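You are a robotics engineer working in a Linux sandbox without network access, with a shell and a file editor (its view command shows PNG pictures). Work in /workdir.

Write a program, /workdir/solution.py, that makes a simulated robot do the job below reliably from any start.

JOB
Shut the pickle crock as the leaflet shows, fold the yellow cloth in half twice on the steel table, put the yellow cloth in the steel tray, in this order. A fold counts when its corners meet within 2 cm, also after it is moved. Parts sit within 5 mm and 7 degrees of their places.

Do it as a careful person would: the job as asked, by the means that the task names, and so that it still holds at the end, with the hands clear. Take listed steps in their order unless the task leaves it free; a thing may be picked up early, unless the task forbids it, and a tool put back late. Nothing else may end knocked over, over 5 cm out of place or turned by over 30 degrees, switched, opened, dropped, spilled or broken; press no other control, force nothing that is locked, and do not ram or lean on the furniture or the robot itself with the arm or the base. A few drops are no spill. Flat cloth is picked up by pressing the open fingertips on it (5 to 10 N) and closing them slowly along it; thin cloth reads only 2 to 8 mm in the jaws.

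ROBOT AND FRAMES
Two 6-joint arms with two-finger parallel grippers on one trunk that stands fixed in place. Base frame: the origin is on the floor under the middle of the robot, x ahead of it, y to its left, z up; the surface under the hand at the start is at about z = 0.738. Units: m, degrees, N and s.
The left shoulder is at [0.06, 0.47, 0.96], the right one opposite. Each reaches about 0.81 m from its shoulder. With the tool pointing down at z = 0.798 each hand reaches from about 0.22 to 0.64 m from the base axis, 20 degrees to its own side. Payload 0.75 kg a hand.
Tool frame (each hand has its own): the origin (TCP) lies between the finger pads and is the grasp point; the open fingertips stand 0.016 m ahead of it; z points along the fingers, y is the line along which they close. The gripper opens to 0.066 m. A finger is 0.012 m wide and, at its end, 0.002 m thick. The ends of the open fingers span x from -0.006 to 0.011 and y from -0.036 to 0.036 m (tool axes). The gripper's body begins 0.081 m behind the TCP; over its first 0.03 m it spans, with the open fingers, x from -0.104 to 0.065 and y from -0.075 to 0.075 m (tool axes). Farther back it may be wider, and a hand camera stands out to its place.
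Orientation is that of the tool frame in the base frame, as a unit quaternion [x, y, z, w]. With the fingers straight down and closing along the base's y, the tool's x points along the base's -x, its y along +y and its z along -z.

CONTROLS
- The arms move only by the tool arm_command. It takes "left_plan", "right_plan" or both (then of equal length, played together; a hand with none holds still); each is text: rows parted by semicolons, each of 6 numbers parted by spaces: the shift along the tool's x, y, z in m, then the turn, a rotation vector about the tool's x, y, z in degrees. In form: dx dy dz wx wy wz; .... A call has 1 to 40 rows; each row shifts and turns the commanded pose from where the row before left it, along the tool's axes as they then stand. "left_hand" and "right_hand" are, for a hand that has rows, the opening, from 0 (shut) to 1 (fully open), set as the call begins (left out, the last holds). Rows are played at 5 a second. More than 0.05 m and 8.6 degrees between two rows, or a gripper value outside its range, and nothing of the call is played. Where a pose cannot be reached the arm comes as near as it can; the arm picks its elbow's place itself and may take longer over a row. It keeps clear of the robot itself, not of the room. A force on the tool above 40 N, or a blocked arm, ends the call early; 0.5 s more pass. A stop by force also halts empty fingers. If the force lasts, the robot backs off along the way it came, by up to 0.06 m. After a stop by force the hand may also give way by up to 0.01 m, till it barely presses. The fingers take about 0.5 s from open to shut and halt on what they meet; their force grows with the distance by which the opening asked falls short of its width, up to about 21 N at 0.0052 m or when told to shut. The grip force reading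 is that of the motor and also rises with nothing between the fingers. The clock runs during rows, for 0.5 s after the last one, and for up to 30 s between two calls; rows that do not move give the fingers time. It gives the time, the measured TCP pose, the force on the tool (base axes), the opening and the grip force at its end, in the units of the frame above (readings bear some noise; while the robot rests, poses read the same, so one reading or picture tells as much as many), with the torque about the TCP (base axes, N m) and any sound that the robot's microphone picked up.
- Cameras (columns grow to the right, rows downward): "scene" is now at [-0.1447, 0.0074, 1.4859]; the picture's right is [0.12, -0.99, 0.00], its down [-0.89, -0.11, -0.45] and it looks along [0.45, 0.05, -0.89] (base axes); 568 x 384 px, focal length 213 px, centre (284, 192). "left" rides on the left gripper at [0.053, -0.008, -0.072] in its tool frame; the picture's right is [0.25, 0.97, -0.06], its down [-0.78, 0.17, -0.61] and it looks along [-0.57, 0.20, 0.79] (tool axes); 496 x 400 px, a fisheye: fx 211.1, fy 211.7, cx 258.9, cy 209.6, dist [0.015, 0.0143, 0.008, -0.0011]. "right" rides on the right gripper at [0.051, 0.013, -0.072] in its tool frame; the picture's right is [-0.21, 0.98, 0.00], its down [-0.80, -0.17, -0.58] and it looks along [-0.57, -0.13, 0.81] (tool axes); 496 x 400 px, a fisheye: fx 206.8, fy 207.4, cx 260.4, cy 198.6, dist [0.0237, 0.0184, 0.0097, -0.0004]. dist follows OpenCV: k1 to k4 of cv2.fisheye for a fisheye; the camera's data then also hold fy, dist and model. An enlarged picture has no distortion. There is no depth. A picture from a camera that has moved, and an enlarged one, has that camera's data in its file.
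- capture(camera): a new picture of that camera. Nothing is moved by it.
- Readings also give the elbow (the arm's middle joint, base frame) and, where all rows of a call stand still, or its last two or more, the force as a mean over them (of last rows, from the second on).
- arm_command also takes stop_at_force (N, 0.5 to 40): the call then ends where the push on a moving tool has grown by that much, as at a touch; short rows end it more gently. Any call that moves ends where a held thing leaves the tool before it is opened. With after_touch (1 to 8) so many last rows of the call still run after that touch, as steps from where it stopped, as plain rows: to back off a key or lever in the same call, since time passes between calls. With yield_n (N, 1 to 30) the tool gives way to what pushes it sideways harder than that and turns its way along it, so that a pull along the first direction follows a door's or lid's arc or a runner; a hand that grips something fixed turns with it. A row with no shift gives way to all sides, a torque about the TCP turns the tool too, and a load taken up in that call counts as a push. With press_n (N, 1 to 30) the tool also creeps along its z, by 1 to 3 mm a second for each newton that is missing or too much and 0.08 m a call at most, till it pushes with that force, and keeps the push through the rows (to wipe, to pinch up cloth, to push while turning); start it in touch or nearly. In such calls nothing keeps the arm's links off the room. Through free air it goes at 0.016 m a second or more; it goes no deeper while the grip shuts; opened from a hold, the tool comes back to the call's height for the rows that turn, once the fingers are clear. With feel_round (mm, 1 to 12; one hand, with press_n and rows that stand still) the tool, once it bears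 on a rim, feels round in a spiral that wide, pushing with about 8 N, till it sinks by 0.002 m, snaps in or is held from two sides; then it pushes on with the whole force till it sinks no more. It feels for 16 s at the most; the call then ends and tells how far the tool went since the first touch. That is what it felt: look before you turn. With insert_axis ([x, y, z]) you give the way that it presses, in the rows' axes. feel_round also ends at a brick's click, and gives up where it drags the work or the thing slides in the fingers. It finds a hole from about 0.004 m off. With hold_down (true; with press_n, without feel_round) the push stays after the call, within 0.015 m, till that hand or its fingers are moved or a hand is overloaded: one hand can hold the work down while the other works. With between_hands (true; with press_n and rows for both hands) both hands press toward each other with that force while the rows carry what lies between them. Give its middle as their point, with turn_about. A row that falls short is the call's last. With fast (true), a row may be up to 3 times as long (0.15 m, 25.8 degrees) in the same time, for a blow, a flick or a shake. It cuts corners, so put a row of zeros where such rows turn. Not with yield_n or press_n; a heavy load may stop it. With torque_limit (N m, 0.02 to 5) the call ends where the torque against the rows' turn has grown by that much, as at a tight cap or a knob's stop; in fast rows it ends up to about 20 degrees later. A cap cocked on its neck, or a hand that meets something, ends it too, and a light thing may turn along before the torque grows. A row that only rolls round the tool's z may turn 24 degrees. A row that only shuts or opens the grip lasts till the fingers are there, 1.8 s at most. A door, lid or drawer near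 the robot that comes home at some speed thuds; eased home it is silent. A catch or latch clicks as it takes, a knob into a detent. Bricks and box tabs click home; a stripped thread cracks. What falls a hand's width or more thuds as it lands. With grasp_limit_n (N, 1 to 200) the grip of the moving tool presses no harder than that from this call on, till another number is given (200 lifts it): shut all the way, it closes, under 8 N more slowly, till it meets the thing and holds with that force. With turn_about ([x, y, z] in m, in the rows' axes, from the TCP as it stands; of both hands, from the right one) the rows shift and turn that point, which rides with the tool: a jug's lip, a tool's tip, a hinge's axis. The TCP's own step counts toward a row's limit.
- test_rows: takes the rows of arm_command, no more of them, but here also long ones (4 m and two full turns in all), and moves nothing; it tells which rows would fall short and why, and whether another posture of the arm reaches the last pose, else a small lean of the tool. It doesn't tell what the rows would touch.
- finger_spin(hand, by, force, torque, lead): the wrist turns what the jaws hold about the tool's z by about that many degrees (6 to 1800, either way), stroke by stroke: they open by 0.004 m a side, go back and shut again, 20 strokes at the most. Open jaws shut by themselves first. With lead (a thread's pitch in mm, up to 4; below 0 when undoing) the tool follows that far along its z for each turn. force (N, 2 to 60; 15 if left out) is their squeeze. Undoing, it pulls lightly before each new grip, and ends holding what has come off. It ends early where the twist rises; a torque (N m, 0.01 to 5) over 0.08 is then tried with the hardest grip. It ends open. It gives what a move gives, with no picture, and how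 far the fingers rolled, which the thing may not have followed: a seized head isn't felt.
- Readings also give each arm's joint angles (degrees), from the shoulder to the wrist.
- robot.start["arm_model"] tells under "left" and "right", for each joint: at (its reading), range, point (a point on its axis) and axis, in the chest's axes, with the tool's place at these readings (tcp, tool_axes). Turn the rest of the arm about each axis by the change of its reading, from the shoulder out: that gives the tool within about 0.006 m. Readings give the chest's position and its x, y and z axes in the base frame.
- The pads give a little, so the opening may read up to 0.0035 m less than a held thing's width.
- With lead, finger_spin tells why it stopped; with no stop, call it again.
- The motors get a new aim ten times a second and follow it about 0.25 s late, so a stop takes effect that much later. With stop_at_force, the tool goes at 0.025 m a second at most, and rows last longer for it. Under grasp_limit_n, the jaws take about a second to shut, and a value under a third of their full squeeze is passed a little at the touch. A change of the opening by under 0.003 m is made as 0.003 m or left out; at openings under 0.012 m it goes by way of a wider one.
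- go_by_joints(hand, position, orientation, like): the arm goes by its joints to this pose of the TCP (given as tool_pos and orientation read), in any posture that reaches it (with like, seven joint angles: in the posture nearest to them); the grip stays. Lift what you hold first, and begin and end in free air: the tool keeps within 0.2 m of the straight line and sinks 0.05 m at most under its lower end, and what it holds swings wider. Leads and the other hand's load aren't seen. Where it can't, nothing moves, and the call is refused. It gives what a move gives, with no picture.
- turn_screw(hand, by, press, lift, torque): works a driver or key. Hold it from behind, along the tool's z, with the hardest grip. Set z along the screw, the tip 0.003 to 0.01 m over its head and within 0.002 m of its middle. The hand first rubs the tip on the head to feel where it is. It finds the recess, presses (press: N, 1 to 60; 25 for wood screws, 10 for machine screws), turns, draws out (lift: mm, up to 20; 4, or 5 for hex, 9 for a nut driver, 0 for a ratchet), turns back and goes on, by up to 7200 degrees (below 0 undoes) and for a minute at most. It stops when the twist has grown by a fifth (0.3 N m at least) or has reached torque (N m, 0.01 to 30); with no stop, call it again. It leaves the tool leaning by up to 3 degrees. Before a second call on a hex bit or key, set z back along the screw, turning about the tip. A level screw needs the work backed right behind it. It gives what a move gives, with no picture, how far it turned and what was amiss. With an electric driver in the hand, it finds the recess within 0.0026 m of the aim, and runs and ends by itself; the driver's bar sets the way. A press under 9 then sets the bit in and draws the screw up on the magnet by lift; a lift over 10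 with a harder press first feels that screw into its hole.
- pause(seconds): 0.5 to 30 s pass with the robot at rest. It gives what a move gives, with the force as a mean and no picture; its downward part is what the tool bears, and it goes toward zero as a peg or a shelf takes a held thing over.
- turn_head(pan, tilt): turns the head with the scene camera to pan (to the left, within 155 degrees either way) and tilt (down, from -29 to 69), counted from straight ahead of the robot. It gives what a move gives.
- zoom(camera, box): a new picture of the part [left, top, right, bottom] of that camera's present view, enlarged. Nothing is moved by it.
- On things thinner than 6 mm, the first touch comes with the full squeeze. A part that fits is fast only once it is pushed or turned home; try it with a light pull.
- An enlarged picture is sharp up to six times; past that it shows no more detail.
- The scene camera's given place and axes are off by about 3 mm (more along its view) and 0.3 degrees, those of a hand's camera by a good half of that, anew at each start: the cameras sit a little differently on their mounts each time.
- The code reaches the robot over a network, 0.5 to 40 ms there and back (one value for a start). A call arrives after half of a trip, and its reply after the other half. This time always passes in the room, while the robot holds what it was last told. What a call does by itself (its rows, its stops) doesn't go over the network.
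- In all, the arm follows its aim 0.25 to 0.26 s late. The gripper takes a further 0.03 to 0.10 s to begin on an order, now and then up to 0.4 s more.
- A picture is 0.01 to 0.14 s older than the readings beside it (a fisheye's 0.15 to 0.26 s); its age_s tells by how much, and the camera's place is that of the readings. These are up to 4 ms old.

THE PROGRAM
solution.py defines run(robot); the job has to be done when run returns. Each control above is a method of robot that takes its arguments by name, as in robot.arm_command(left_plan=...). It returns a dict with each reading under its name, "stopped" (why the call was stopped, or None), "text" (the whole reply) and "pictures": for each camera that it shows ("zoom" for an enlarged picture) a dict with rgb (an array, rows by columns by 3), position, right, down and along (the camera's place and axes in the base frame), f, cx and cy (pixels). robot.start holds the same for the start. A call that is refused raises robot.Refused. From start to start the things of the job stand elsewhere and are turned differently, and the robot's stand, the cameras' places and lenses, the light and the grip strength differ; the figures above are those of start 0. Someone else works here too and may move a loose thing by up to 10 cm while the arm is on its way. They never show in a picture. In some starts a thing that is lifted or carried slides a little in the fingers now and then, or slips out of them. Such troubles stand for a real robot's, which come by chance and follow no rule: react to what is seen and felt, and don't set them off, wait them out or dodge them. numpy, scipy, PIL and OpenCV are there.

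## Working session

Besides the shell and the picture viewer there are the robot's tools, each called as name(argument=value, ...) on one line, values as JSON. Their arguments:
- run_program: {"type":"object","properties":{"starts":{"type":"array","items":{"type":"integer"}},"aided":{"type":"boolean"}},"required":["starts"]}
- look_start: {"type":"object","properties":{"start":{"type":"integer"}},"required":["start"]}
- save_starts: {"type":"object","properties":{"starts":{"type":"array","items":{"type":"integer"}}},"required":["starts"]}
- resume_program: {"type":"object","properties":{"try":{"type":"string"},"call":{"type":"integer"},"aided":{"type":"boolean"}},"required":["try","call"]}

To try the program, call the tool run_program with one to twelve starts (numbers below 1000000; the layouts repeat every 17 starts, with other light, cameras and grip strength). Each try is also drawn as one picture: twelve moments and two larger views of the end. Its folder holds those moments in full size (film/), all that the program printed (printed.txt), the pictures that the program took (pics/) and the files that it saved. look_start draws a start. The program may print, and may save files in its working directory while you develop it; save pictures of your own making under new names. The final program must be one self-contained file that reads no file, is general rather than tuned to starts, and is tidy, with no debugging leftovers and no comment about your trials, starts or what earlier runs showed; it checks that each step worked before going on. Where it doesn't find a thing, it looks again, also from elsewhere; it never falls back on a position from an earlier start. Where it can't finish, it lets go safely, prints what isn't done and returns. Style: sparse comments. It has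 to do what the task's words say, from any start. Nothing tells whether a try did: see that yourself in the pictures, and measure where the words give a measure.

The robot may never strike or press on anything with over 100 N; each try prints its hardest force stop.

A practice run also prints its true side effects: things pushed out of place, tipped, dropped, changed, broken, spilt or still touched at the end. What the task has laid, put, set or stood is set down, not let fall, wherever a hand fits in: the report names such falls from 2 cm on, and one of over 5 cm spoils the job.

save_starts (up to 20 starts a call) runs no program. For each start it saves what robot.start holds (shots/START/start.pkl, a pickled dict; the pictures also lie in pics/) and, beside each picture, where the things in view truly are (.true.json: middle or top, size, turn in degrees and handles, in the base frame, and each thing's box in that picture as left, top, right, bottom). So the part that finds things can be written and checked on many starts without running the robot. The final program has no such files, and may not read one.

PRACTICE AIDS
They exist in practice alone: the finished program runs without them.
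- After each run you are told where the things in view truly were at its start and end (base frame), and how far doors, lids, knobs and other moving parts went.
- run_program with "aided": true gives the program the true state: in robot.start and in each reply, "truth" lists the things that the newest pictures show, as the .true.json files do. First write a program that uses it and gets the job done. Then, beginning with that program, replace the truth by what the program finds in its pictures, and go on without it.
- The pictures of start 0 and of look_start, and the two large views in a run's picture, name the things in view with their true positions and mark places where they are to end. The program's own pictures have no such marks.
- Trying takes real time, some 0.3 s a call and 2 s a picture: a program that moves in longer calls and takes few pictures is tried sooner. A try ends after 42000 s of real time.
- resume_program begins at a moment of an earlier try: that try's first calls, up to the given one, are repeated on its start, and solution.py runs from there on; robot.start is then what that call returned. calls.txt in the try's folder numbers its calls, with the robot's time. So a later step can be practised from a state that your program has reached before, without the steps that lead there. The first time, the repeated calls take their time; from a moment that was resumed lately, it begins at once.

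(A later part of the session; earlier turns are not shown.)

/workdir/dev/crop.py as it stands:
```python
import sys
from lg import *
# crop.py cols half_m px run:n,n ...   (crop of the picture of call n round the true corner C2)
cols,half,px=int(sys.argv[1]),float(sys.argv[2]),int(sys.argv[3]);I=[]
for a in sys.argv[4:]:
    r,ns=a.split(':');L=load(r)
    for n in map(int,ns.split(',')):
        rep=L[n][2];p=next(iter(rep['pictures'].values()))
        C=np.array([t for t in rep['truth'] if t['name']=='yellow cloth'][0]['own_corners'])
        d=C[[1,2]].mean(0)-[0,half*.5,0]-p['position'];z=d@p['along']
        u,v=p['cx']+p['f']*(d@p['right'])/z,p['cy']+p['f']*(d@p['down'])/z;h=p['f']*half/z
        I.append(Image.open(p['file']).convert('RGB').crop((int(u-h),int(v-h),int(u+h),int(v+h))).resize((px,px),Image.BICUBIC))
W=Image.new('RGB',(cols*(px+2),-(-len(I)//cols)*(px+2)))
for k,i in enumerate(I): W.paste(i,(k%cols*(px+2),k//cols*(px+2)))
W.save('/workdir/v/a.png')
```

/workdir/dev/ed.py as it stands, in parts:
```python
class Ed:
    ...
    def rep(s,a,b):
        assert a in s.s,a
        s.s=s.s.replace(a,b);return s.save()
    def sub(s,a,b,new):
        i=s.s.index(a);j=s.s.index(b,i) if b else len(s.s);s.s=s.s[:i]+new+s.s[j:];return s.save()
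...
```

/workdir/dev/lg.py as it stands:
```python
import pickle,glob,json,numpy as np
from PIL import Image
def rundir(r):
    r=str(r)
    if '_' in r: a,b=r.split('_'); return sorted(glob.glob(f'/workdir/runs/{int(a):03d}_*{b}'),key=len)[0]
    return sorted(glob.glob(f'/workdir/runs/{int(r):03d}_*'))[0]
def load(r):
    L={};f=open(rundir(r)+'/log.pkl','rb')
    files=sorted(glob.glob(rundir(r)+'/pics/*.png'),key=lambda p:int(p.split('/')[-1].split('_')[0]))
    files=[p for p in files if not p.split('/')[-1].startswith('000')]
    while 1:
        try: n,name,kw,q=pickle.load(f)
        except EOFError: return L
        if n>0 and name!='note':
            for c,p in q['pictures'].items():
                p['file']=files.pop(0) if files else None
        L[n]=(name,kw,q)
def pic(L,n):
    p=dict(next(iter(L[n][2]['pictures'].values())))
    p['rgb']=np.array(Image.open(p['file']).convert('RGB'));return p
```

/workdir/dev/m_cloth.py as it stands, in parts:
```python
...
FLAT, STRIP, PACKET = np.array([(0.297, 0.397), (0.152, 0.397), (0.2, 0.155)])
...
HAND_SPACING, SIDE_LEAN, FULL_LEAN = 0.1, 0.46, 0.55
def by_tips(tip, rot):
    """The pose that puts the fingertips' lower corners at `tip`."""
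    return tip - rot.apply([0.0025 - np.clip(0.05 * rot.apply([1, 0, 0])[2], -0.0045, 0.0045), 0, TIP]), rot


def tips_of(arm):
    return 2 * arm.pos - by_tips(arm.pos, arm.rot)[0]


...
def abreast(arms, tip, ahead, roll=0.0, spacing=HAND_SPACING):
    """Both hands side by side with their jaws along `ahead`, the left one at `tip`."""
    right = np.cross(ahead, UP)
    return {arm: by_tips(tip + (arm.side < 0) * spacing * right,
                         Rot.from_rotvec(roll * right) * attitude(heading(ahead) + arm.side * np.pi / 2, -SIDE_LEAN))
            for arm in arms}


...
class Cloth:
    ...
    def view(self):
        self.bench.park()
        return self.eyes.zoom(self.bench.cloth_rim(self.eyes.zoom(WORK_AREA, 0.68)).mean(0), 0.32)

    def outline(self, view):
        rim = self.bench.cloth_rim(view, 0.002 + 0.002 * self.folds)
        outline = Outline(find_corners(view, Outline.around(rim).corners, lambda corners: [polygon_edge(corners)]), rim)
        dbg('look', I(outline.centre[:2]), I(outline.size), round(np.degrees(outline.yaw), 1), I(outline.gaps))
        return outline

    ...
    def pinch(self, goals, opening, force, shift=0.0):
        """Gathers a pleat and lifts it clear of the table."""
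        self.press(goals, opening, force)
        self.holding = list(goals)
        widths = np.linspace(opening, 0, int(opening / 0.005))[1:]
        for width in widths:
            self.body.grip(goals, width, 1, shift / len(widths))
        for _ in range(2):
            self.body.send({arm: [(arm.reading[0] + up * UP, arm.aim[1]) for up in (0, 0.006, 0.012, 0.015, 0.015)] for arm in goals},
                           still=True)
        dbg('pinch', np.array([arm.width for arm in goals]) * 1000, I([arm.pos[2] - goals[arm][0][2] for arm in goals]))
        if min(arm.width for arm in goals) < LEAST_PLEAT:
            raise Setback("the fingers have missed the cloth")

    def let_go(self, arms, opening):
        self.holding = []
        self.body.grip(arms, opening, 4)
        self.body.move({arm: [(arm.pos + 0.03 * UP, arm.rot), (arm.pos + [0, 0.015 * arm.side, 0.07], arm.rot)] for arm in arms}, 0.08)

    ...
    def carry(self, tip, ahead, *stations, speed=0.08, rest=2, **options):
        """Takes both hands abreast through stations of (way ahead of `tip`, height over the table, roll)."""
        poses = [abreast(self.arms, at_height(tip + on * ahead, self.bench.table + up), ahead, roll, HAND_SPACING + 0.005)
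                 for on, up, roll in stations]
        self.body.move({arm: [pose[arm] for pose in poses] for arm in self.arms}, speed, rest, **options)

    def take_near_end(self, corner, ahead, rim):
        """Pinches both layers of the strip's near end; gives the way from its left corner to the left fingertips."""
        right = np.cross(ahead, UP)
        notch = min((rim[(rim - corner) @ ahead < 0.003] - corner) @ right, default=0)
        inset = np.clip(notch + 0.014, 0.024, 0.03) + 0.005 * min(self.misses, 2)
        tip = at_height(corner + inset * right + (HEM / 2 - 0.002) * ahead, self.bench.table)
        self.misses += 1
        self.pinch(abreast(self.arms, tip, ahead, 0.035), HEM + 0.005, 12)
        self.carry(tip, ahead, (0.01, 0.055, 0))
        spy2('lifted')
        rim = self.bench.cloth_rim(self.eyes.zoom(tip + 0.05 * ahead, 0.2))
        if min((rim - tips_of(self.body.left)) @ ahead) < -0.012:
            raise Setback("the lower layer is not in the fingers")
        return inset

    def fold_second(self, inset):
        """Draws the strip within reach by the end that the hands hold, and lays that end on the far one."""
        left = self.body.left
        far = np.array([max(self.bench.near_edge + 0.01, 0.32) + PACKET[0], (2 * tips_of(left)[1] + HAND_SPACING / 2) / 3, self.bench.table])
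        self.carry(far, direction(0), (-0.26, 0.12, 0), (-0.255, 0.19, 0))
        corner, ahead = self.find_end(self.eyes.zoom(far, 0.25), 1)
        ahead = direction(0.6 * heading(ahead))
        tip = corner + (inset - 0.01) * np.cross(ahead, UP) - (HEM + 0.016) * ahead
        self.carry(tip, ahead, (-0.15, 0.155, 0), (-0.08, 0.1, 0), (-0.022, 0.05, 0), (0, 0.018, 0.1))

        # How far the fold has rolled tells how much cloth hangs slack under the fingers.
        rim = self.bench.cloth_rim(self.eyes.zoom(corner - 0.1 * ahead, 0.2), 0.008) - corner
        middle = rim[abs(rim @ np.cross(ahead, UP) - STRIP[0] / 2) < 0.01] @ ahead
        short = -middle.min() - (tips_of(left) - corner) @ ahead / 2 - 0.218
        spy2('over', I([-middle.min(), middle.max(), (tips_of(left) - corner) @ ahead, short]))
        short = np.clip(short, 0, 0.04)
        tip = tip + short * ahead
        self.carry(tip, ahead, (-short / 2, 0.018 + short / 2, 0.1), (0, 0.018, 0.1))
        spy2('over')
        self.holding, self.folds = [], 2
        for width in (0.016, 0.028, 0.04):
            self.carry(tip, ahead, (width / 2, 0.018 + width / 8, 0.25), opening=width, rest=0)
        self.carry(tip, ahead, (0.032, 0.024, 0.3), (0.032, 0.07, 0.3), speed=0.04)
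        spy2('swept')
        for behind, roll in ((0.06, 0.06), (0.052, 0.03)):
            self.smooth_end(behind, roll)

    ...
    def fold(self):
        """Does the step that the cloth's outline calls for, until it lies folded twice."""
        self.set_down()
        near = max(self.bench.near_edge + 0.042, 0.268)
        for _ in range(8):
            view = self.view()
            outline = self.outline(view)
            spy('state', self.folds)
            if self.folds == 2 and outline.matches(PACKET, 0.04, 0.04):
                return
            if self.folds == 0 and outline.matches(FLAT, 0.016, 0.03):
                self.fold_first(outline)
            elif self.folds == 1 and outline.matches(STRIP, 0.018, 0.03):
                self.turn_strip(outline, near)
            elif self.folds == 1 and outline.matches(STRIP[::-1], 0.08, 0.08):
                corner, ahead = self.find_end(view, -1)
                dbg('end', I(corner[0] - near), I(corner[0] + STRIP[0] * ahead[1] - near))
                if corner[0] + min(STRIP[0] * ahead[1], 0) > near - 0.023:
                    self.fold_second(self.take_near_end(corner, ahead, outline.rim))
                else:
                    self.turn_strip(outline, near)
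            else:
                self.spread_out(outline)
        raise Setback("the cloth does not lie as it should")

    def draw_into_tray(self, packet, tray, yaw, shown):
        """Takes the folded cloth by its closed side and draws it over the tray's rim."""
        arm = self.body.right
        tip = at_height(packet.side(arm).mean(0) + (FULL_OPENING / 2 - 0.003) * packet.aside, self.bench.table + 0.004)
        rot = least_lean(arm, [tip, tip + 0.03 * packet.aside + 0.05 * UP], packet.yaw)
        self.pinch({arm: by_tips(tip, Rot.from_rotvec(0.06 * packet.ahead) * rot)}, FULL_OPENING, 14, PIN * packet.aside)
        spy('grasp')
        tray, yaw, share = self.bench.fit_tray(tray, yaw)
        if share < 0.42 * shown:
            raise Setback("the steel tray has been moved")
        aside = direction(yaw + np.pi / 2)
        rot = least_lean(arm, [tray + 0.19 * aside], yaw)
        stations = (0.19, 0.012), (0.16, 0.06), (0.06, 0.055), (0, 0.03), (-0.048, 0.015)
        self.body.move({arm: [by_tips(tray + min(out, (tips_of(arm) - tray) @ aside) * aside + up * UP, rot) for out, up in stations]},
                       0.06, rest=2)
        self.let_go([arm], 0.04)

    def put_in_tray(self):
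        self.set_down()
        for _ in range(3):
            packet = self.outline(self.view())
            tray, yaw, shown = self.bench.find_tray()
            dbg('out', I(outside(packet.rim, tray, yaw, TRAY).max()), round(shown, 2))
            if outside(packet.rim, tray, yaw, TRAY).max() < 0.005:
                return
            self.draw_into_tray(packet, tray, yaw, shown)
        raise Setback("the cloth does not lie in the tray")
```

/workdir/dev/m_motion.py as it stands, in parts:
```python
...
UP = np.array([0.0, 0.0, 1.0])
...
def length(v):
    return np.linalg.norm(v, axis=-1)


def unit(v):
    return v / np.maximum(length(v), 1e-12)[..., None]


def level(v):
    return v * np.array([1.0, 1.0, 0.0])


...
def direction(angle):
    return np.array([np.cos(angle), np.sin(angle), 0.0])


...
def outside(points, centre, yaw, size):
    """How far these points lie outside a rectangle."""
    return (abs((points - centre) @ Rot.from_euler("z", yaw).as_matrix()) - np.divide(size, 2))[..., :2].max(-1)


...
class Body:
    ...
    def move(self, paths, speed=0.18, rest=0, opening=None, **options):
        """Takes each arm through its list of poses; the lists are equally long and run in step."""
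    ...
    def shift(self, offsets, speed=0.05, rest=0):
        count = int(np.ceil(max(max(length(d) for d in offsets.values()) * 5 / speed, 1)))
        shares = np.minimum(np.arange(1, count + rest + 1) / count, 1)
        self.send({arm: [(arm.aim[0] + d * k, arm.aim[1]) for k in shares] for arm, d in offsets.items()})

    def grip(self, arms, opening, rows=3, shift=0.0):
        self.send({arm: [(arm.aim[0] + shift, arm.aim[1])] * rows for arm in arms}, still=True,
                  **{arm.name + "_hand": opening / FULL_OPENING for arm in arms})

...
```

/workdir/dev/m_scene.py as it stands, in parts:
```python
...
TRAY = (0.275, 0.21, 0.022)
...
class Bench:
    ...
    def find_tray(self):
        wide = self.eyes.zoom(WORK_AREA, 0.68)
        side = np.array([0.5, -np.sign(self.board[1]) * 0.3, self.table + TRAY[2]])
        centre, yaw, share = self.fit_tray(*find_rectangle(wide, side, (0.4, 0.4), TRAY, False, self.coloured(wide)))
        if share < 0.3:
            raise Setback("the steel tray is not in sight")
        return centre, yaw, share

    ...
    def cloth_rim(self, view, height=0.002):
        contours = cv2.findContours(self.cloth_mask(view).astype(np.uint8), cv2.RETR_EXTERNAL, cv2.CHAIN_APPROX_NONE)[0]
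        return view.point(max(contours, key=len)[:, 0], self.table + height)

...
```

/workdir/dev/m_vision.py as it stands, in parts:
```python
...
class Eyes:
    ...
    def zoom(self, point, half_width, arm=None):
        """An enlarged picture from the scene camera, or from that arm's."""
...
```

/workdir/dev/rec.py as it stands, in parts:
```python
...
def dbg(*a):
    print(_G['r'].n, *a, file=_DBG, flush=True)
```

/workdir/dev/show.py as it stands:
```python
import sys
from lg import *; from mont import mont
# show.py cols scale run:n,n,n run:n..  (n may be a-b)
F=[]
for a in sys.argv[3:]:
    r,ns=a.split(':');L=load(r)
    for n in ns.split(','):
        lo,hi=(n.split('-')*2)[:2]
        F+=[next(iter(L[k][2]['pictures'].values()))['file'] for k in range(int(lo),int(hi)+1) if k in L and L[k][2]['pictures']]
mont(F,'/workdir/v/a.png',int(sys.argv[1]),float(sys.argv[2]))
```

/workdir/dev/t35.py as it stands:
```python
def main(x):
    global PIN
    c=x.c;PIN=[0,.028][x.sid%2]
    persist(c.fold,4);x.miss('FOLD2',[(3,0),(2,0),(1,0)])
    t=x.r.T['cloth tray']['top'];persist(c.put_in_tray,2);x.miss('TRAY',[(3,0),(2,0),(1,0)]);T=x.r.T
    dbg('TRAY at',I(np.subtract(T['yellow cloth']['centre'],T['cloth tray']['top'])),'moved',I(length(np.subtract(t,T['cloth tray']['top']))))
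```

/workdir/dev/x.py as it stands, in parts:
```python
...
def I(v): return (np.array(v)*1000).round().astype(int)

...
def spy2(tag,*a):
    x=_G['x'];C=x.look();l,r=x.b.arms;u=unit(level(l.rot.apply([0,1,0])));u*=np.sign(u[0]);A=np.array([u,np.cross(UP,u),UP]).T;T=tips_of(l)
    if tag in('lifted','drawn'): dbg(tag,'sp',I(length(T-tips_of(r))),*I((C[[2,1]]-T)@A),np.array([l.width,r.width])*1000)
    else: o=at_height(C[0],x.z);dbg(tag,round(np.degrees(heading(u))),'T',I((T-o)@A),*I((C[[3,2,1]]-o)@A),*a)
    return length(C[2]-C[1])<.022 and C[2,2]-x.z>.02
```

View /workdir/v/a.png

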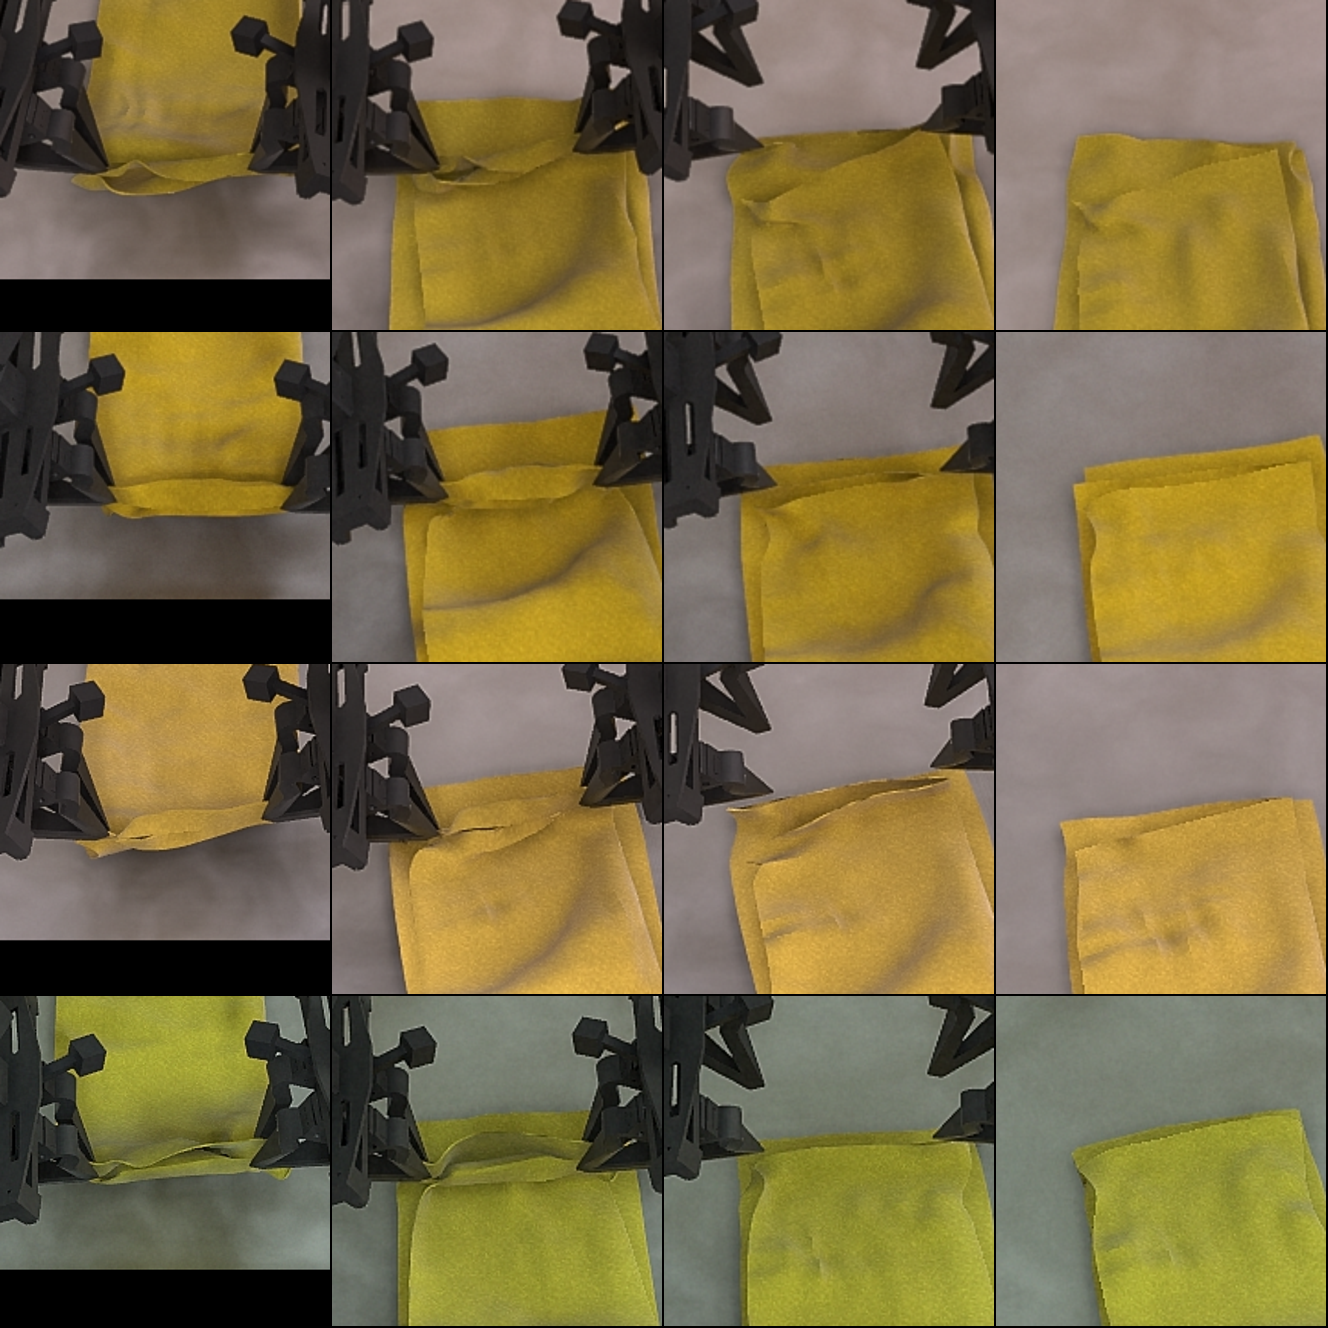

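```bash
cd /workdir/dev; for s in 12 2 14 13 15 10 8 16 0 4 3 1; do echo -n "$s: "; grep -B2 FOLD2 ../runs/054_start$s/dbg.txt | grep -v FOLD2 | cut -d' ' -f3- | tr '\n' ' ' | tr -s ' ' | sed 's/\[ /[/g'; grep -B2 lifted ../runs/054_start$s/dbg.txt | grep -v "lifted\|--" | cut -d' ' -f3- | tr '\n' ' '; echo; done
```

```text
12: [429 4] [194 153] 10.6 [2 10 4 3] [498 89 2] [1 0 0] [-2 8 10] [3 9 10] 2 stopped in row 1 (right hand): the held thing left the tool; the commanded pose is now the measured one [3.8 3.5] [24 19] 
2: [433 4] [194 161] 11.2 [1 24 4 5] [508 78 2] [3 0 1] [-8 18 9] [-4 21 1] 2 12 z1 r-1 z-1 r-4 [2.2 1.9] [19 12] stopped in row 1 (right hand): the held thing left the tool; the commanded pose is now the measured one [2.6 2.2] [21 17] 
14: [412 9] [193 148] -1.3 [2 4 5 4] [508 76 3] [0 -2 1] [-8 -3 8] [-6 3 3] 2 15 z3 r-0 z-3 r-1 [2.2 5. ] [18 19] stopped in row 1 (right hand): the held thing left the tool; the commanded pose is now the measured one [3.2 4. ] [24 14] 
13: [427 -28] [194 146] 11.9 [1 2 4 7] [501 60 3] [4 -1 1] [-14 -4 5] [-8 -6 4] 2 stopped in row 1 (right hand): the held thing left the tool; the commanded pose is now the measured one [2.4 2.8] [25 23] 
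15: [428 -6] [194 150] 8.6 [2 3 7 4] [509 79 3] [1 -3 1] [-12 -7 13] [-12 4 9] 2 4 z4 r-1 z2 r1 [ 6.6 10.1] [22 21] 
10: [436 20] [196 151] 4.2 [3 1 7 3] [528 95 3] [1 -1 1] [-17 1 13] [-14 8 11] 2 stopped in row 1 (left hand): the held thing left the tool; the commanded pose is now the measured one [4.7 4.3] [21 20] 
8: [409 63] [194 150] -1.9 [1 3 13 5] [508 120 3] [-2 6 1] [-20 16 8] [-13 14 2] 2 stopped in row 1 (left hand): the held thing left the tool; the commanded pose is now the measured one [2.5 6.2] [25 17] 
16: [434 58] [194 153] -2.1 [4 1 10 5] [533 123 2] [3 -11 1] [-25 10 10] [-15 12 12] 2 stopped in row 1 (left hand): the held thing left the tool; the commanded pose is now the measured one [4.2 9.3] [21 14] 
0: [427 8] [197 154] 8.2 [3 1 8 4] [513 90 3] [3 -5 1] [-33 -2 6] [-20 5 12] 2 stopped in row 1 (right hand): the held thing left the tool; the commanded pose is now the measured one [ 3.5 10.3] [18 22] 
4: [424 64] [198 155] 8.9 [3 6 3 6] [507 147 3] [0 -1 1] [-26 -3 12] [-2 9 11] 2 stopped in row 1 (right hand): the held thing left the tool; the commanded pose is now the measured one [2.2 4.2] [24 13] 
3: [408 58] [200 151] 1.9 [1 5 2 18] [510 124 2] [-5 -8 0] [-52 6 10] [-3 5 11] 2 stopped in row 1 (left hand): the held thing left the tool; the commanded pose is now the measured one [2.1 4.2] [27 10] 
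1: [414 -24] [200 161] 8.7 [4 1 26 5] [495 57 2] [14 -12 2] [-35 10 5] [-9 -31 6] 2 stopped in row 1 (left hand): the held thing left the tool; the commanded pose is now the measured one [1.6 4. ] [21 19] stopped in row 1 (right hand): the held thing left the tool; the commanded pose is now the measured one [2.3 4.6] [21 20] 
```

```bash
cd /workdir/dev; python show.py 3 0.4 054_start16:200,240,278 054_start15:196 054_start8:183 054_start2:310; python -c "
from PIL import Image; print(Image.open('/workdir/v/a.png').size)"
```

```text
(681, 306)
```

View /workdir/v/a.png

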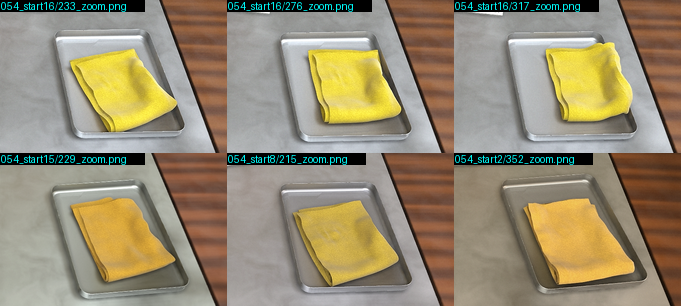

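```bash
cd /workdir/dev; cat ed.py; python - <<'E'
from ed import Ed
Ed('m_motion.py').rep('''    def grip(self, arms''','''    def creep(self, goals, within=0.002):
        """Adds to the command until the hands have overcome their friction and stand over the goals."""
        for _ in range(8):
            misses = {arm: level(pos - arm.pos) for arm, (pos, _) in goals.items() if length(level(pos - arm.pos)) > within}
            if not misses:
                return
            self.shift({arm: unit(miss) * min(length(miss), 0.01) for arm, miss in misses.items()}, rest=1)
            goals = {arm: goals[arm] for arm in misses}

    def grip(self, arms''')
E
grep -n "def \|^class" m_vision.py m_crock.py m_shapes.py
```

```text
class Ed:
    def __init__(s,f): s.f=f;s.s=open(f).read()
    def rep(s,a,b):
        assert a in s.s,a
        s.s=s.s.replace(a,b);return s.save()
    def sub(s,a,b,new):
        i=s.s.index(a);j=s.s.index(b,i) if b else len(s.s);s.s=s.s[:i]+new+s.s[j:];return s.save()
    def save(s): open(s.f,'w').write(s.s);return s
m_vision.py:8:class View:
m_vision.py:11:    def __init__(self, picture, distance=0.25):
m_vision.py:30:    def stone(self):
m_vision.py:32:        def disc(width):
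m_vision.py:40:    def correct(self, about, twist):
m_vision.py:44:    def lens(self, angle):
m_vision.py:47:    def pixel(self, points):
m_vision.py:54:    def ray(self, pixels):
m_vision.py:58:    def point(self, pixels, z):
m_vision.py:62:    def shows(self, pixels, margin=3):
m_vision.py:66:class Eyes:
m_vision.py:69:    def __init__(self, robot, body):
m_vision.py:77:    def capture(self, camera):
m_vision.py:80:    def turn_head(self, pan, tilt):
m_vision.py:85:    def zoom(self, point, half_width, arm=None):
m_vision.py:99:def sample(image, pixels):
m_vision.py:103:def polygon_edge(corners, count=30):
m_vision.py:110:def round_edge(view, foot, axis, profile, hole=False, count=60):
m_vision.py:120:def edge_normals(view, points, tangents):
m_vision.py:126:def find_edges(view, points, tangents, kind, reach):
m_vision.py:143:def edge_misses(view, points, found):
m_vision.py:148:def robust(miss, scale):
m_vision.py:152:def fit_edges(views, model, guess, spread, reaches=(10, 6, 3, 3), start=None):
m_vision.py:159:        def misses(x):
m_vision.py:169:def find_rectangle(view, centre, span, size, signed, avoid):
m_crock.py:12:class Crock:
m_crock.py:15:    def __init__(self, bench):
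m_crock.py:23:    def lean_for(self, point):
m_crock.py:26:    def above(self, point, z):
m_crock.py:30:    def travel(self, pos, rot, **options):
m_crock.py:36:    def views(self):
m_crock.py:44:    def find(self, wanted):
m_crock.py:59:    def measure(self, shape, place):
m_crock.py:72:    def gaps(self, pos, rot, skip=None):
m_crock.py:83:    def plan_grasp(self, thing):
m_crock.py:96:    def pick(self, shape, place):
m_crock.py:119:    def hold(self, thing):
m_crock.py:123:    def check_grip(self, shape):
m_crock.py:127:    def measure_held(self):
m_crock.py:137:    def standing(self, foot, turn=0.0):
m_crock.py:144:    def lower(self, foot, least, most, turn=0.0):
m_crock.py:159:    def release(self, opening=FULL_OPENING):
m_crock.py:165:    def put_aside(self):
m_crock.py:180:    def make_way(self, thing):
m_crock.py:201:    def see_shut(self, place):
m_crock.py:212:    def push_home(self, place):
m_crock.py:220:    def sight_crock(self):
m_crock.py:231:    def insert(self):
m_crock.py:248:    def empty_hand(self):
m_crock.py:255:    def put_in(self, count):
m_crock.py:268:    def shut(self):
m_shapes.py:6:class Shape:
m_shapes.py:28:class Thing:
m_shapes.py:33:    def at(self, height):
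m_shapes.py:37:    def tilt(self):
m_shapes.py:41:def spot(view, shape, centre, span, bare):
m_shapes.py:50:    def band(low, high):
m_shapes.py:60:def fit_thing(view, guess, spread, reach):
m_shapes.py:62:    def placed(x):
m_shapes.py:65:    def model(x, _):
```

```bash
cd /workdir/dev; python - <<'E'
from ed import Ed
e=Ed('m_cloth.py')
e.rep('''        for width in widths:
            self.body.grip(goals, width, 1, shift / len(widths))
''','''        dbg('at', *[I(arm.pos - goals[arm][0])[:2] for arm in goals])
        for width in widths:
            self.body.grip(goals, width, 1, shift / len(widths))
        dbg('to', *[I(arm.pos - goals[arm][0]) for arm in goals], *[round(arm.push) for arm in goals])
''')
e.rep('''HEM + 0.005, 12)
        self.carry(tip, ahead, (0.01, 0.055, 0))''','''HEM + 0.005, 12, PIN * ahead)
        self.carry(tip, ahead, (0.03, 0.055, 0))''')
e.rep("Pinches both layers of the strip's near end; gives the way from its left corner to the left fingertips.","Pushes both layers of the strip's near end up into a pleat; gives the left hand's distance from the corner.")
e.sub('''        rim = self.bench.cloth_rim(self.eyes.zoom(corner - 0.1 * ahead, 0.2), 0.008) - corner''','''        self.holding, self.folds = [], 2''','''        for _ in range(2):
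            rim = self.bench.cloth_rim(self.eyes.zoom(corner - 0.1 * ahead, 0.2), 0.008) - corner
            middle = rim[abs(rim @ np.cross(ahead, UP) - STRIP[0] / 2) < 0.01] @ ahead
            short = -middle.min() - (tips_of(left) - corner) @ ahead / 2 - 0.2125
            spy2('over', I([-middle.min(), middle.max(), (tips_of(left) - corner) @ ahead, short]))
            if _: break
            tip = tip + ((tips_of(left) - tip) @ ahead + np.clip(short, 0, 0.04)) * ahead
            self.carry(tip, ahead, (0, 0.02, 0.1))
            self.body.creep(abreast(self.arms, tip, ahead, 0.1, HAND_SPACING + 0.005), 0.003)
''')
e.sub('''        for width in (0.016, 0.028, 0.04):''','''        spy2('swept')''','''        for width in (0.016, 0.028, 0.04):
            self.carry(tip, ahead, (0.005 + width / 2, 0.018 + width / 8, 0.25), opening=width, rest=0)
        self.carry(tip, ahead, (0.037, 0.024, 0.3), (0.037, 0.07, 0.3), speed=0.04)
''')
e.rep("FULL_OPENING, 14, PIN * packet.aside)","FULL_OPENING, 14, 0.028 * packet.aside)")
e.sub('''        stations = (0.19, 0.012)''','''        self.let_go([arm], 0.04)''','''        stations = (0.19, 0.012), (0.16, 0.06), (0.06, 0.055), (0, 0.03), (-0.044, 0.015)
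        poses = [by_tips(tray + 0.008 * direction(yaw) + min(out, (tips_of(arm) - tray) @ aside) * aside + up * UP, rot)
                 for out, up in stations]
        self.body.move({arm: poses}, 0.06, rest=2)
        dbg('lag', I(arm.pos - poses[-1][0]))
''')
e.sub('''            packet = self.outline(self.view())
            tray''','''            self.draw_into_tray(packet''','''            view = self.view()
            packet = self.outline(view)
            tray, yaw, shown = self.bench.find_tray()
            dbg('out', I(outside(self.bench.cloth_rim(view, TRAY[2]), tray, yaw, TRAY).max()), round(shown, 2))
            if outside(self.bench.cloth_rim(view, TRAY[2]), tray, yaw, TRAY).max() < 0.02:
                return
''')
Ed('t35.py').rep("PIN=[0,.028]","PIN=[.023,.031]")
E
./mk t35.py; grep -n "max\|77\|range" ids.py | cut -c1-200 | head -3
```

```text
NAME take_near_end PIN 1175
2:_IDS={(212.6, 211.1): 0, (218.8, 213.1): 1, (237.4, 204.5): 2, (285.2, 228.5): 3, (249.6, 200.6): 4, (219.1, 212.1): 5, (224.1, 206.2): 6, (217.5, 202.3): 7, (244.3, 221.4): 8, (272.9, 214.4): 9, (2
```

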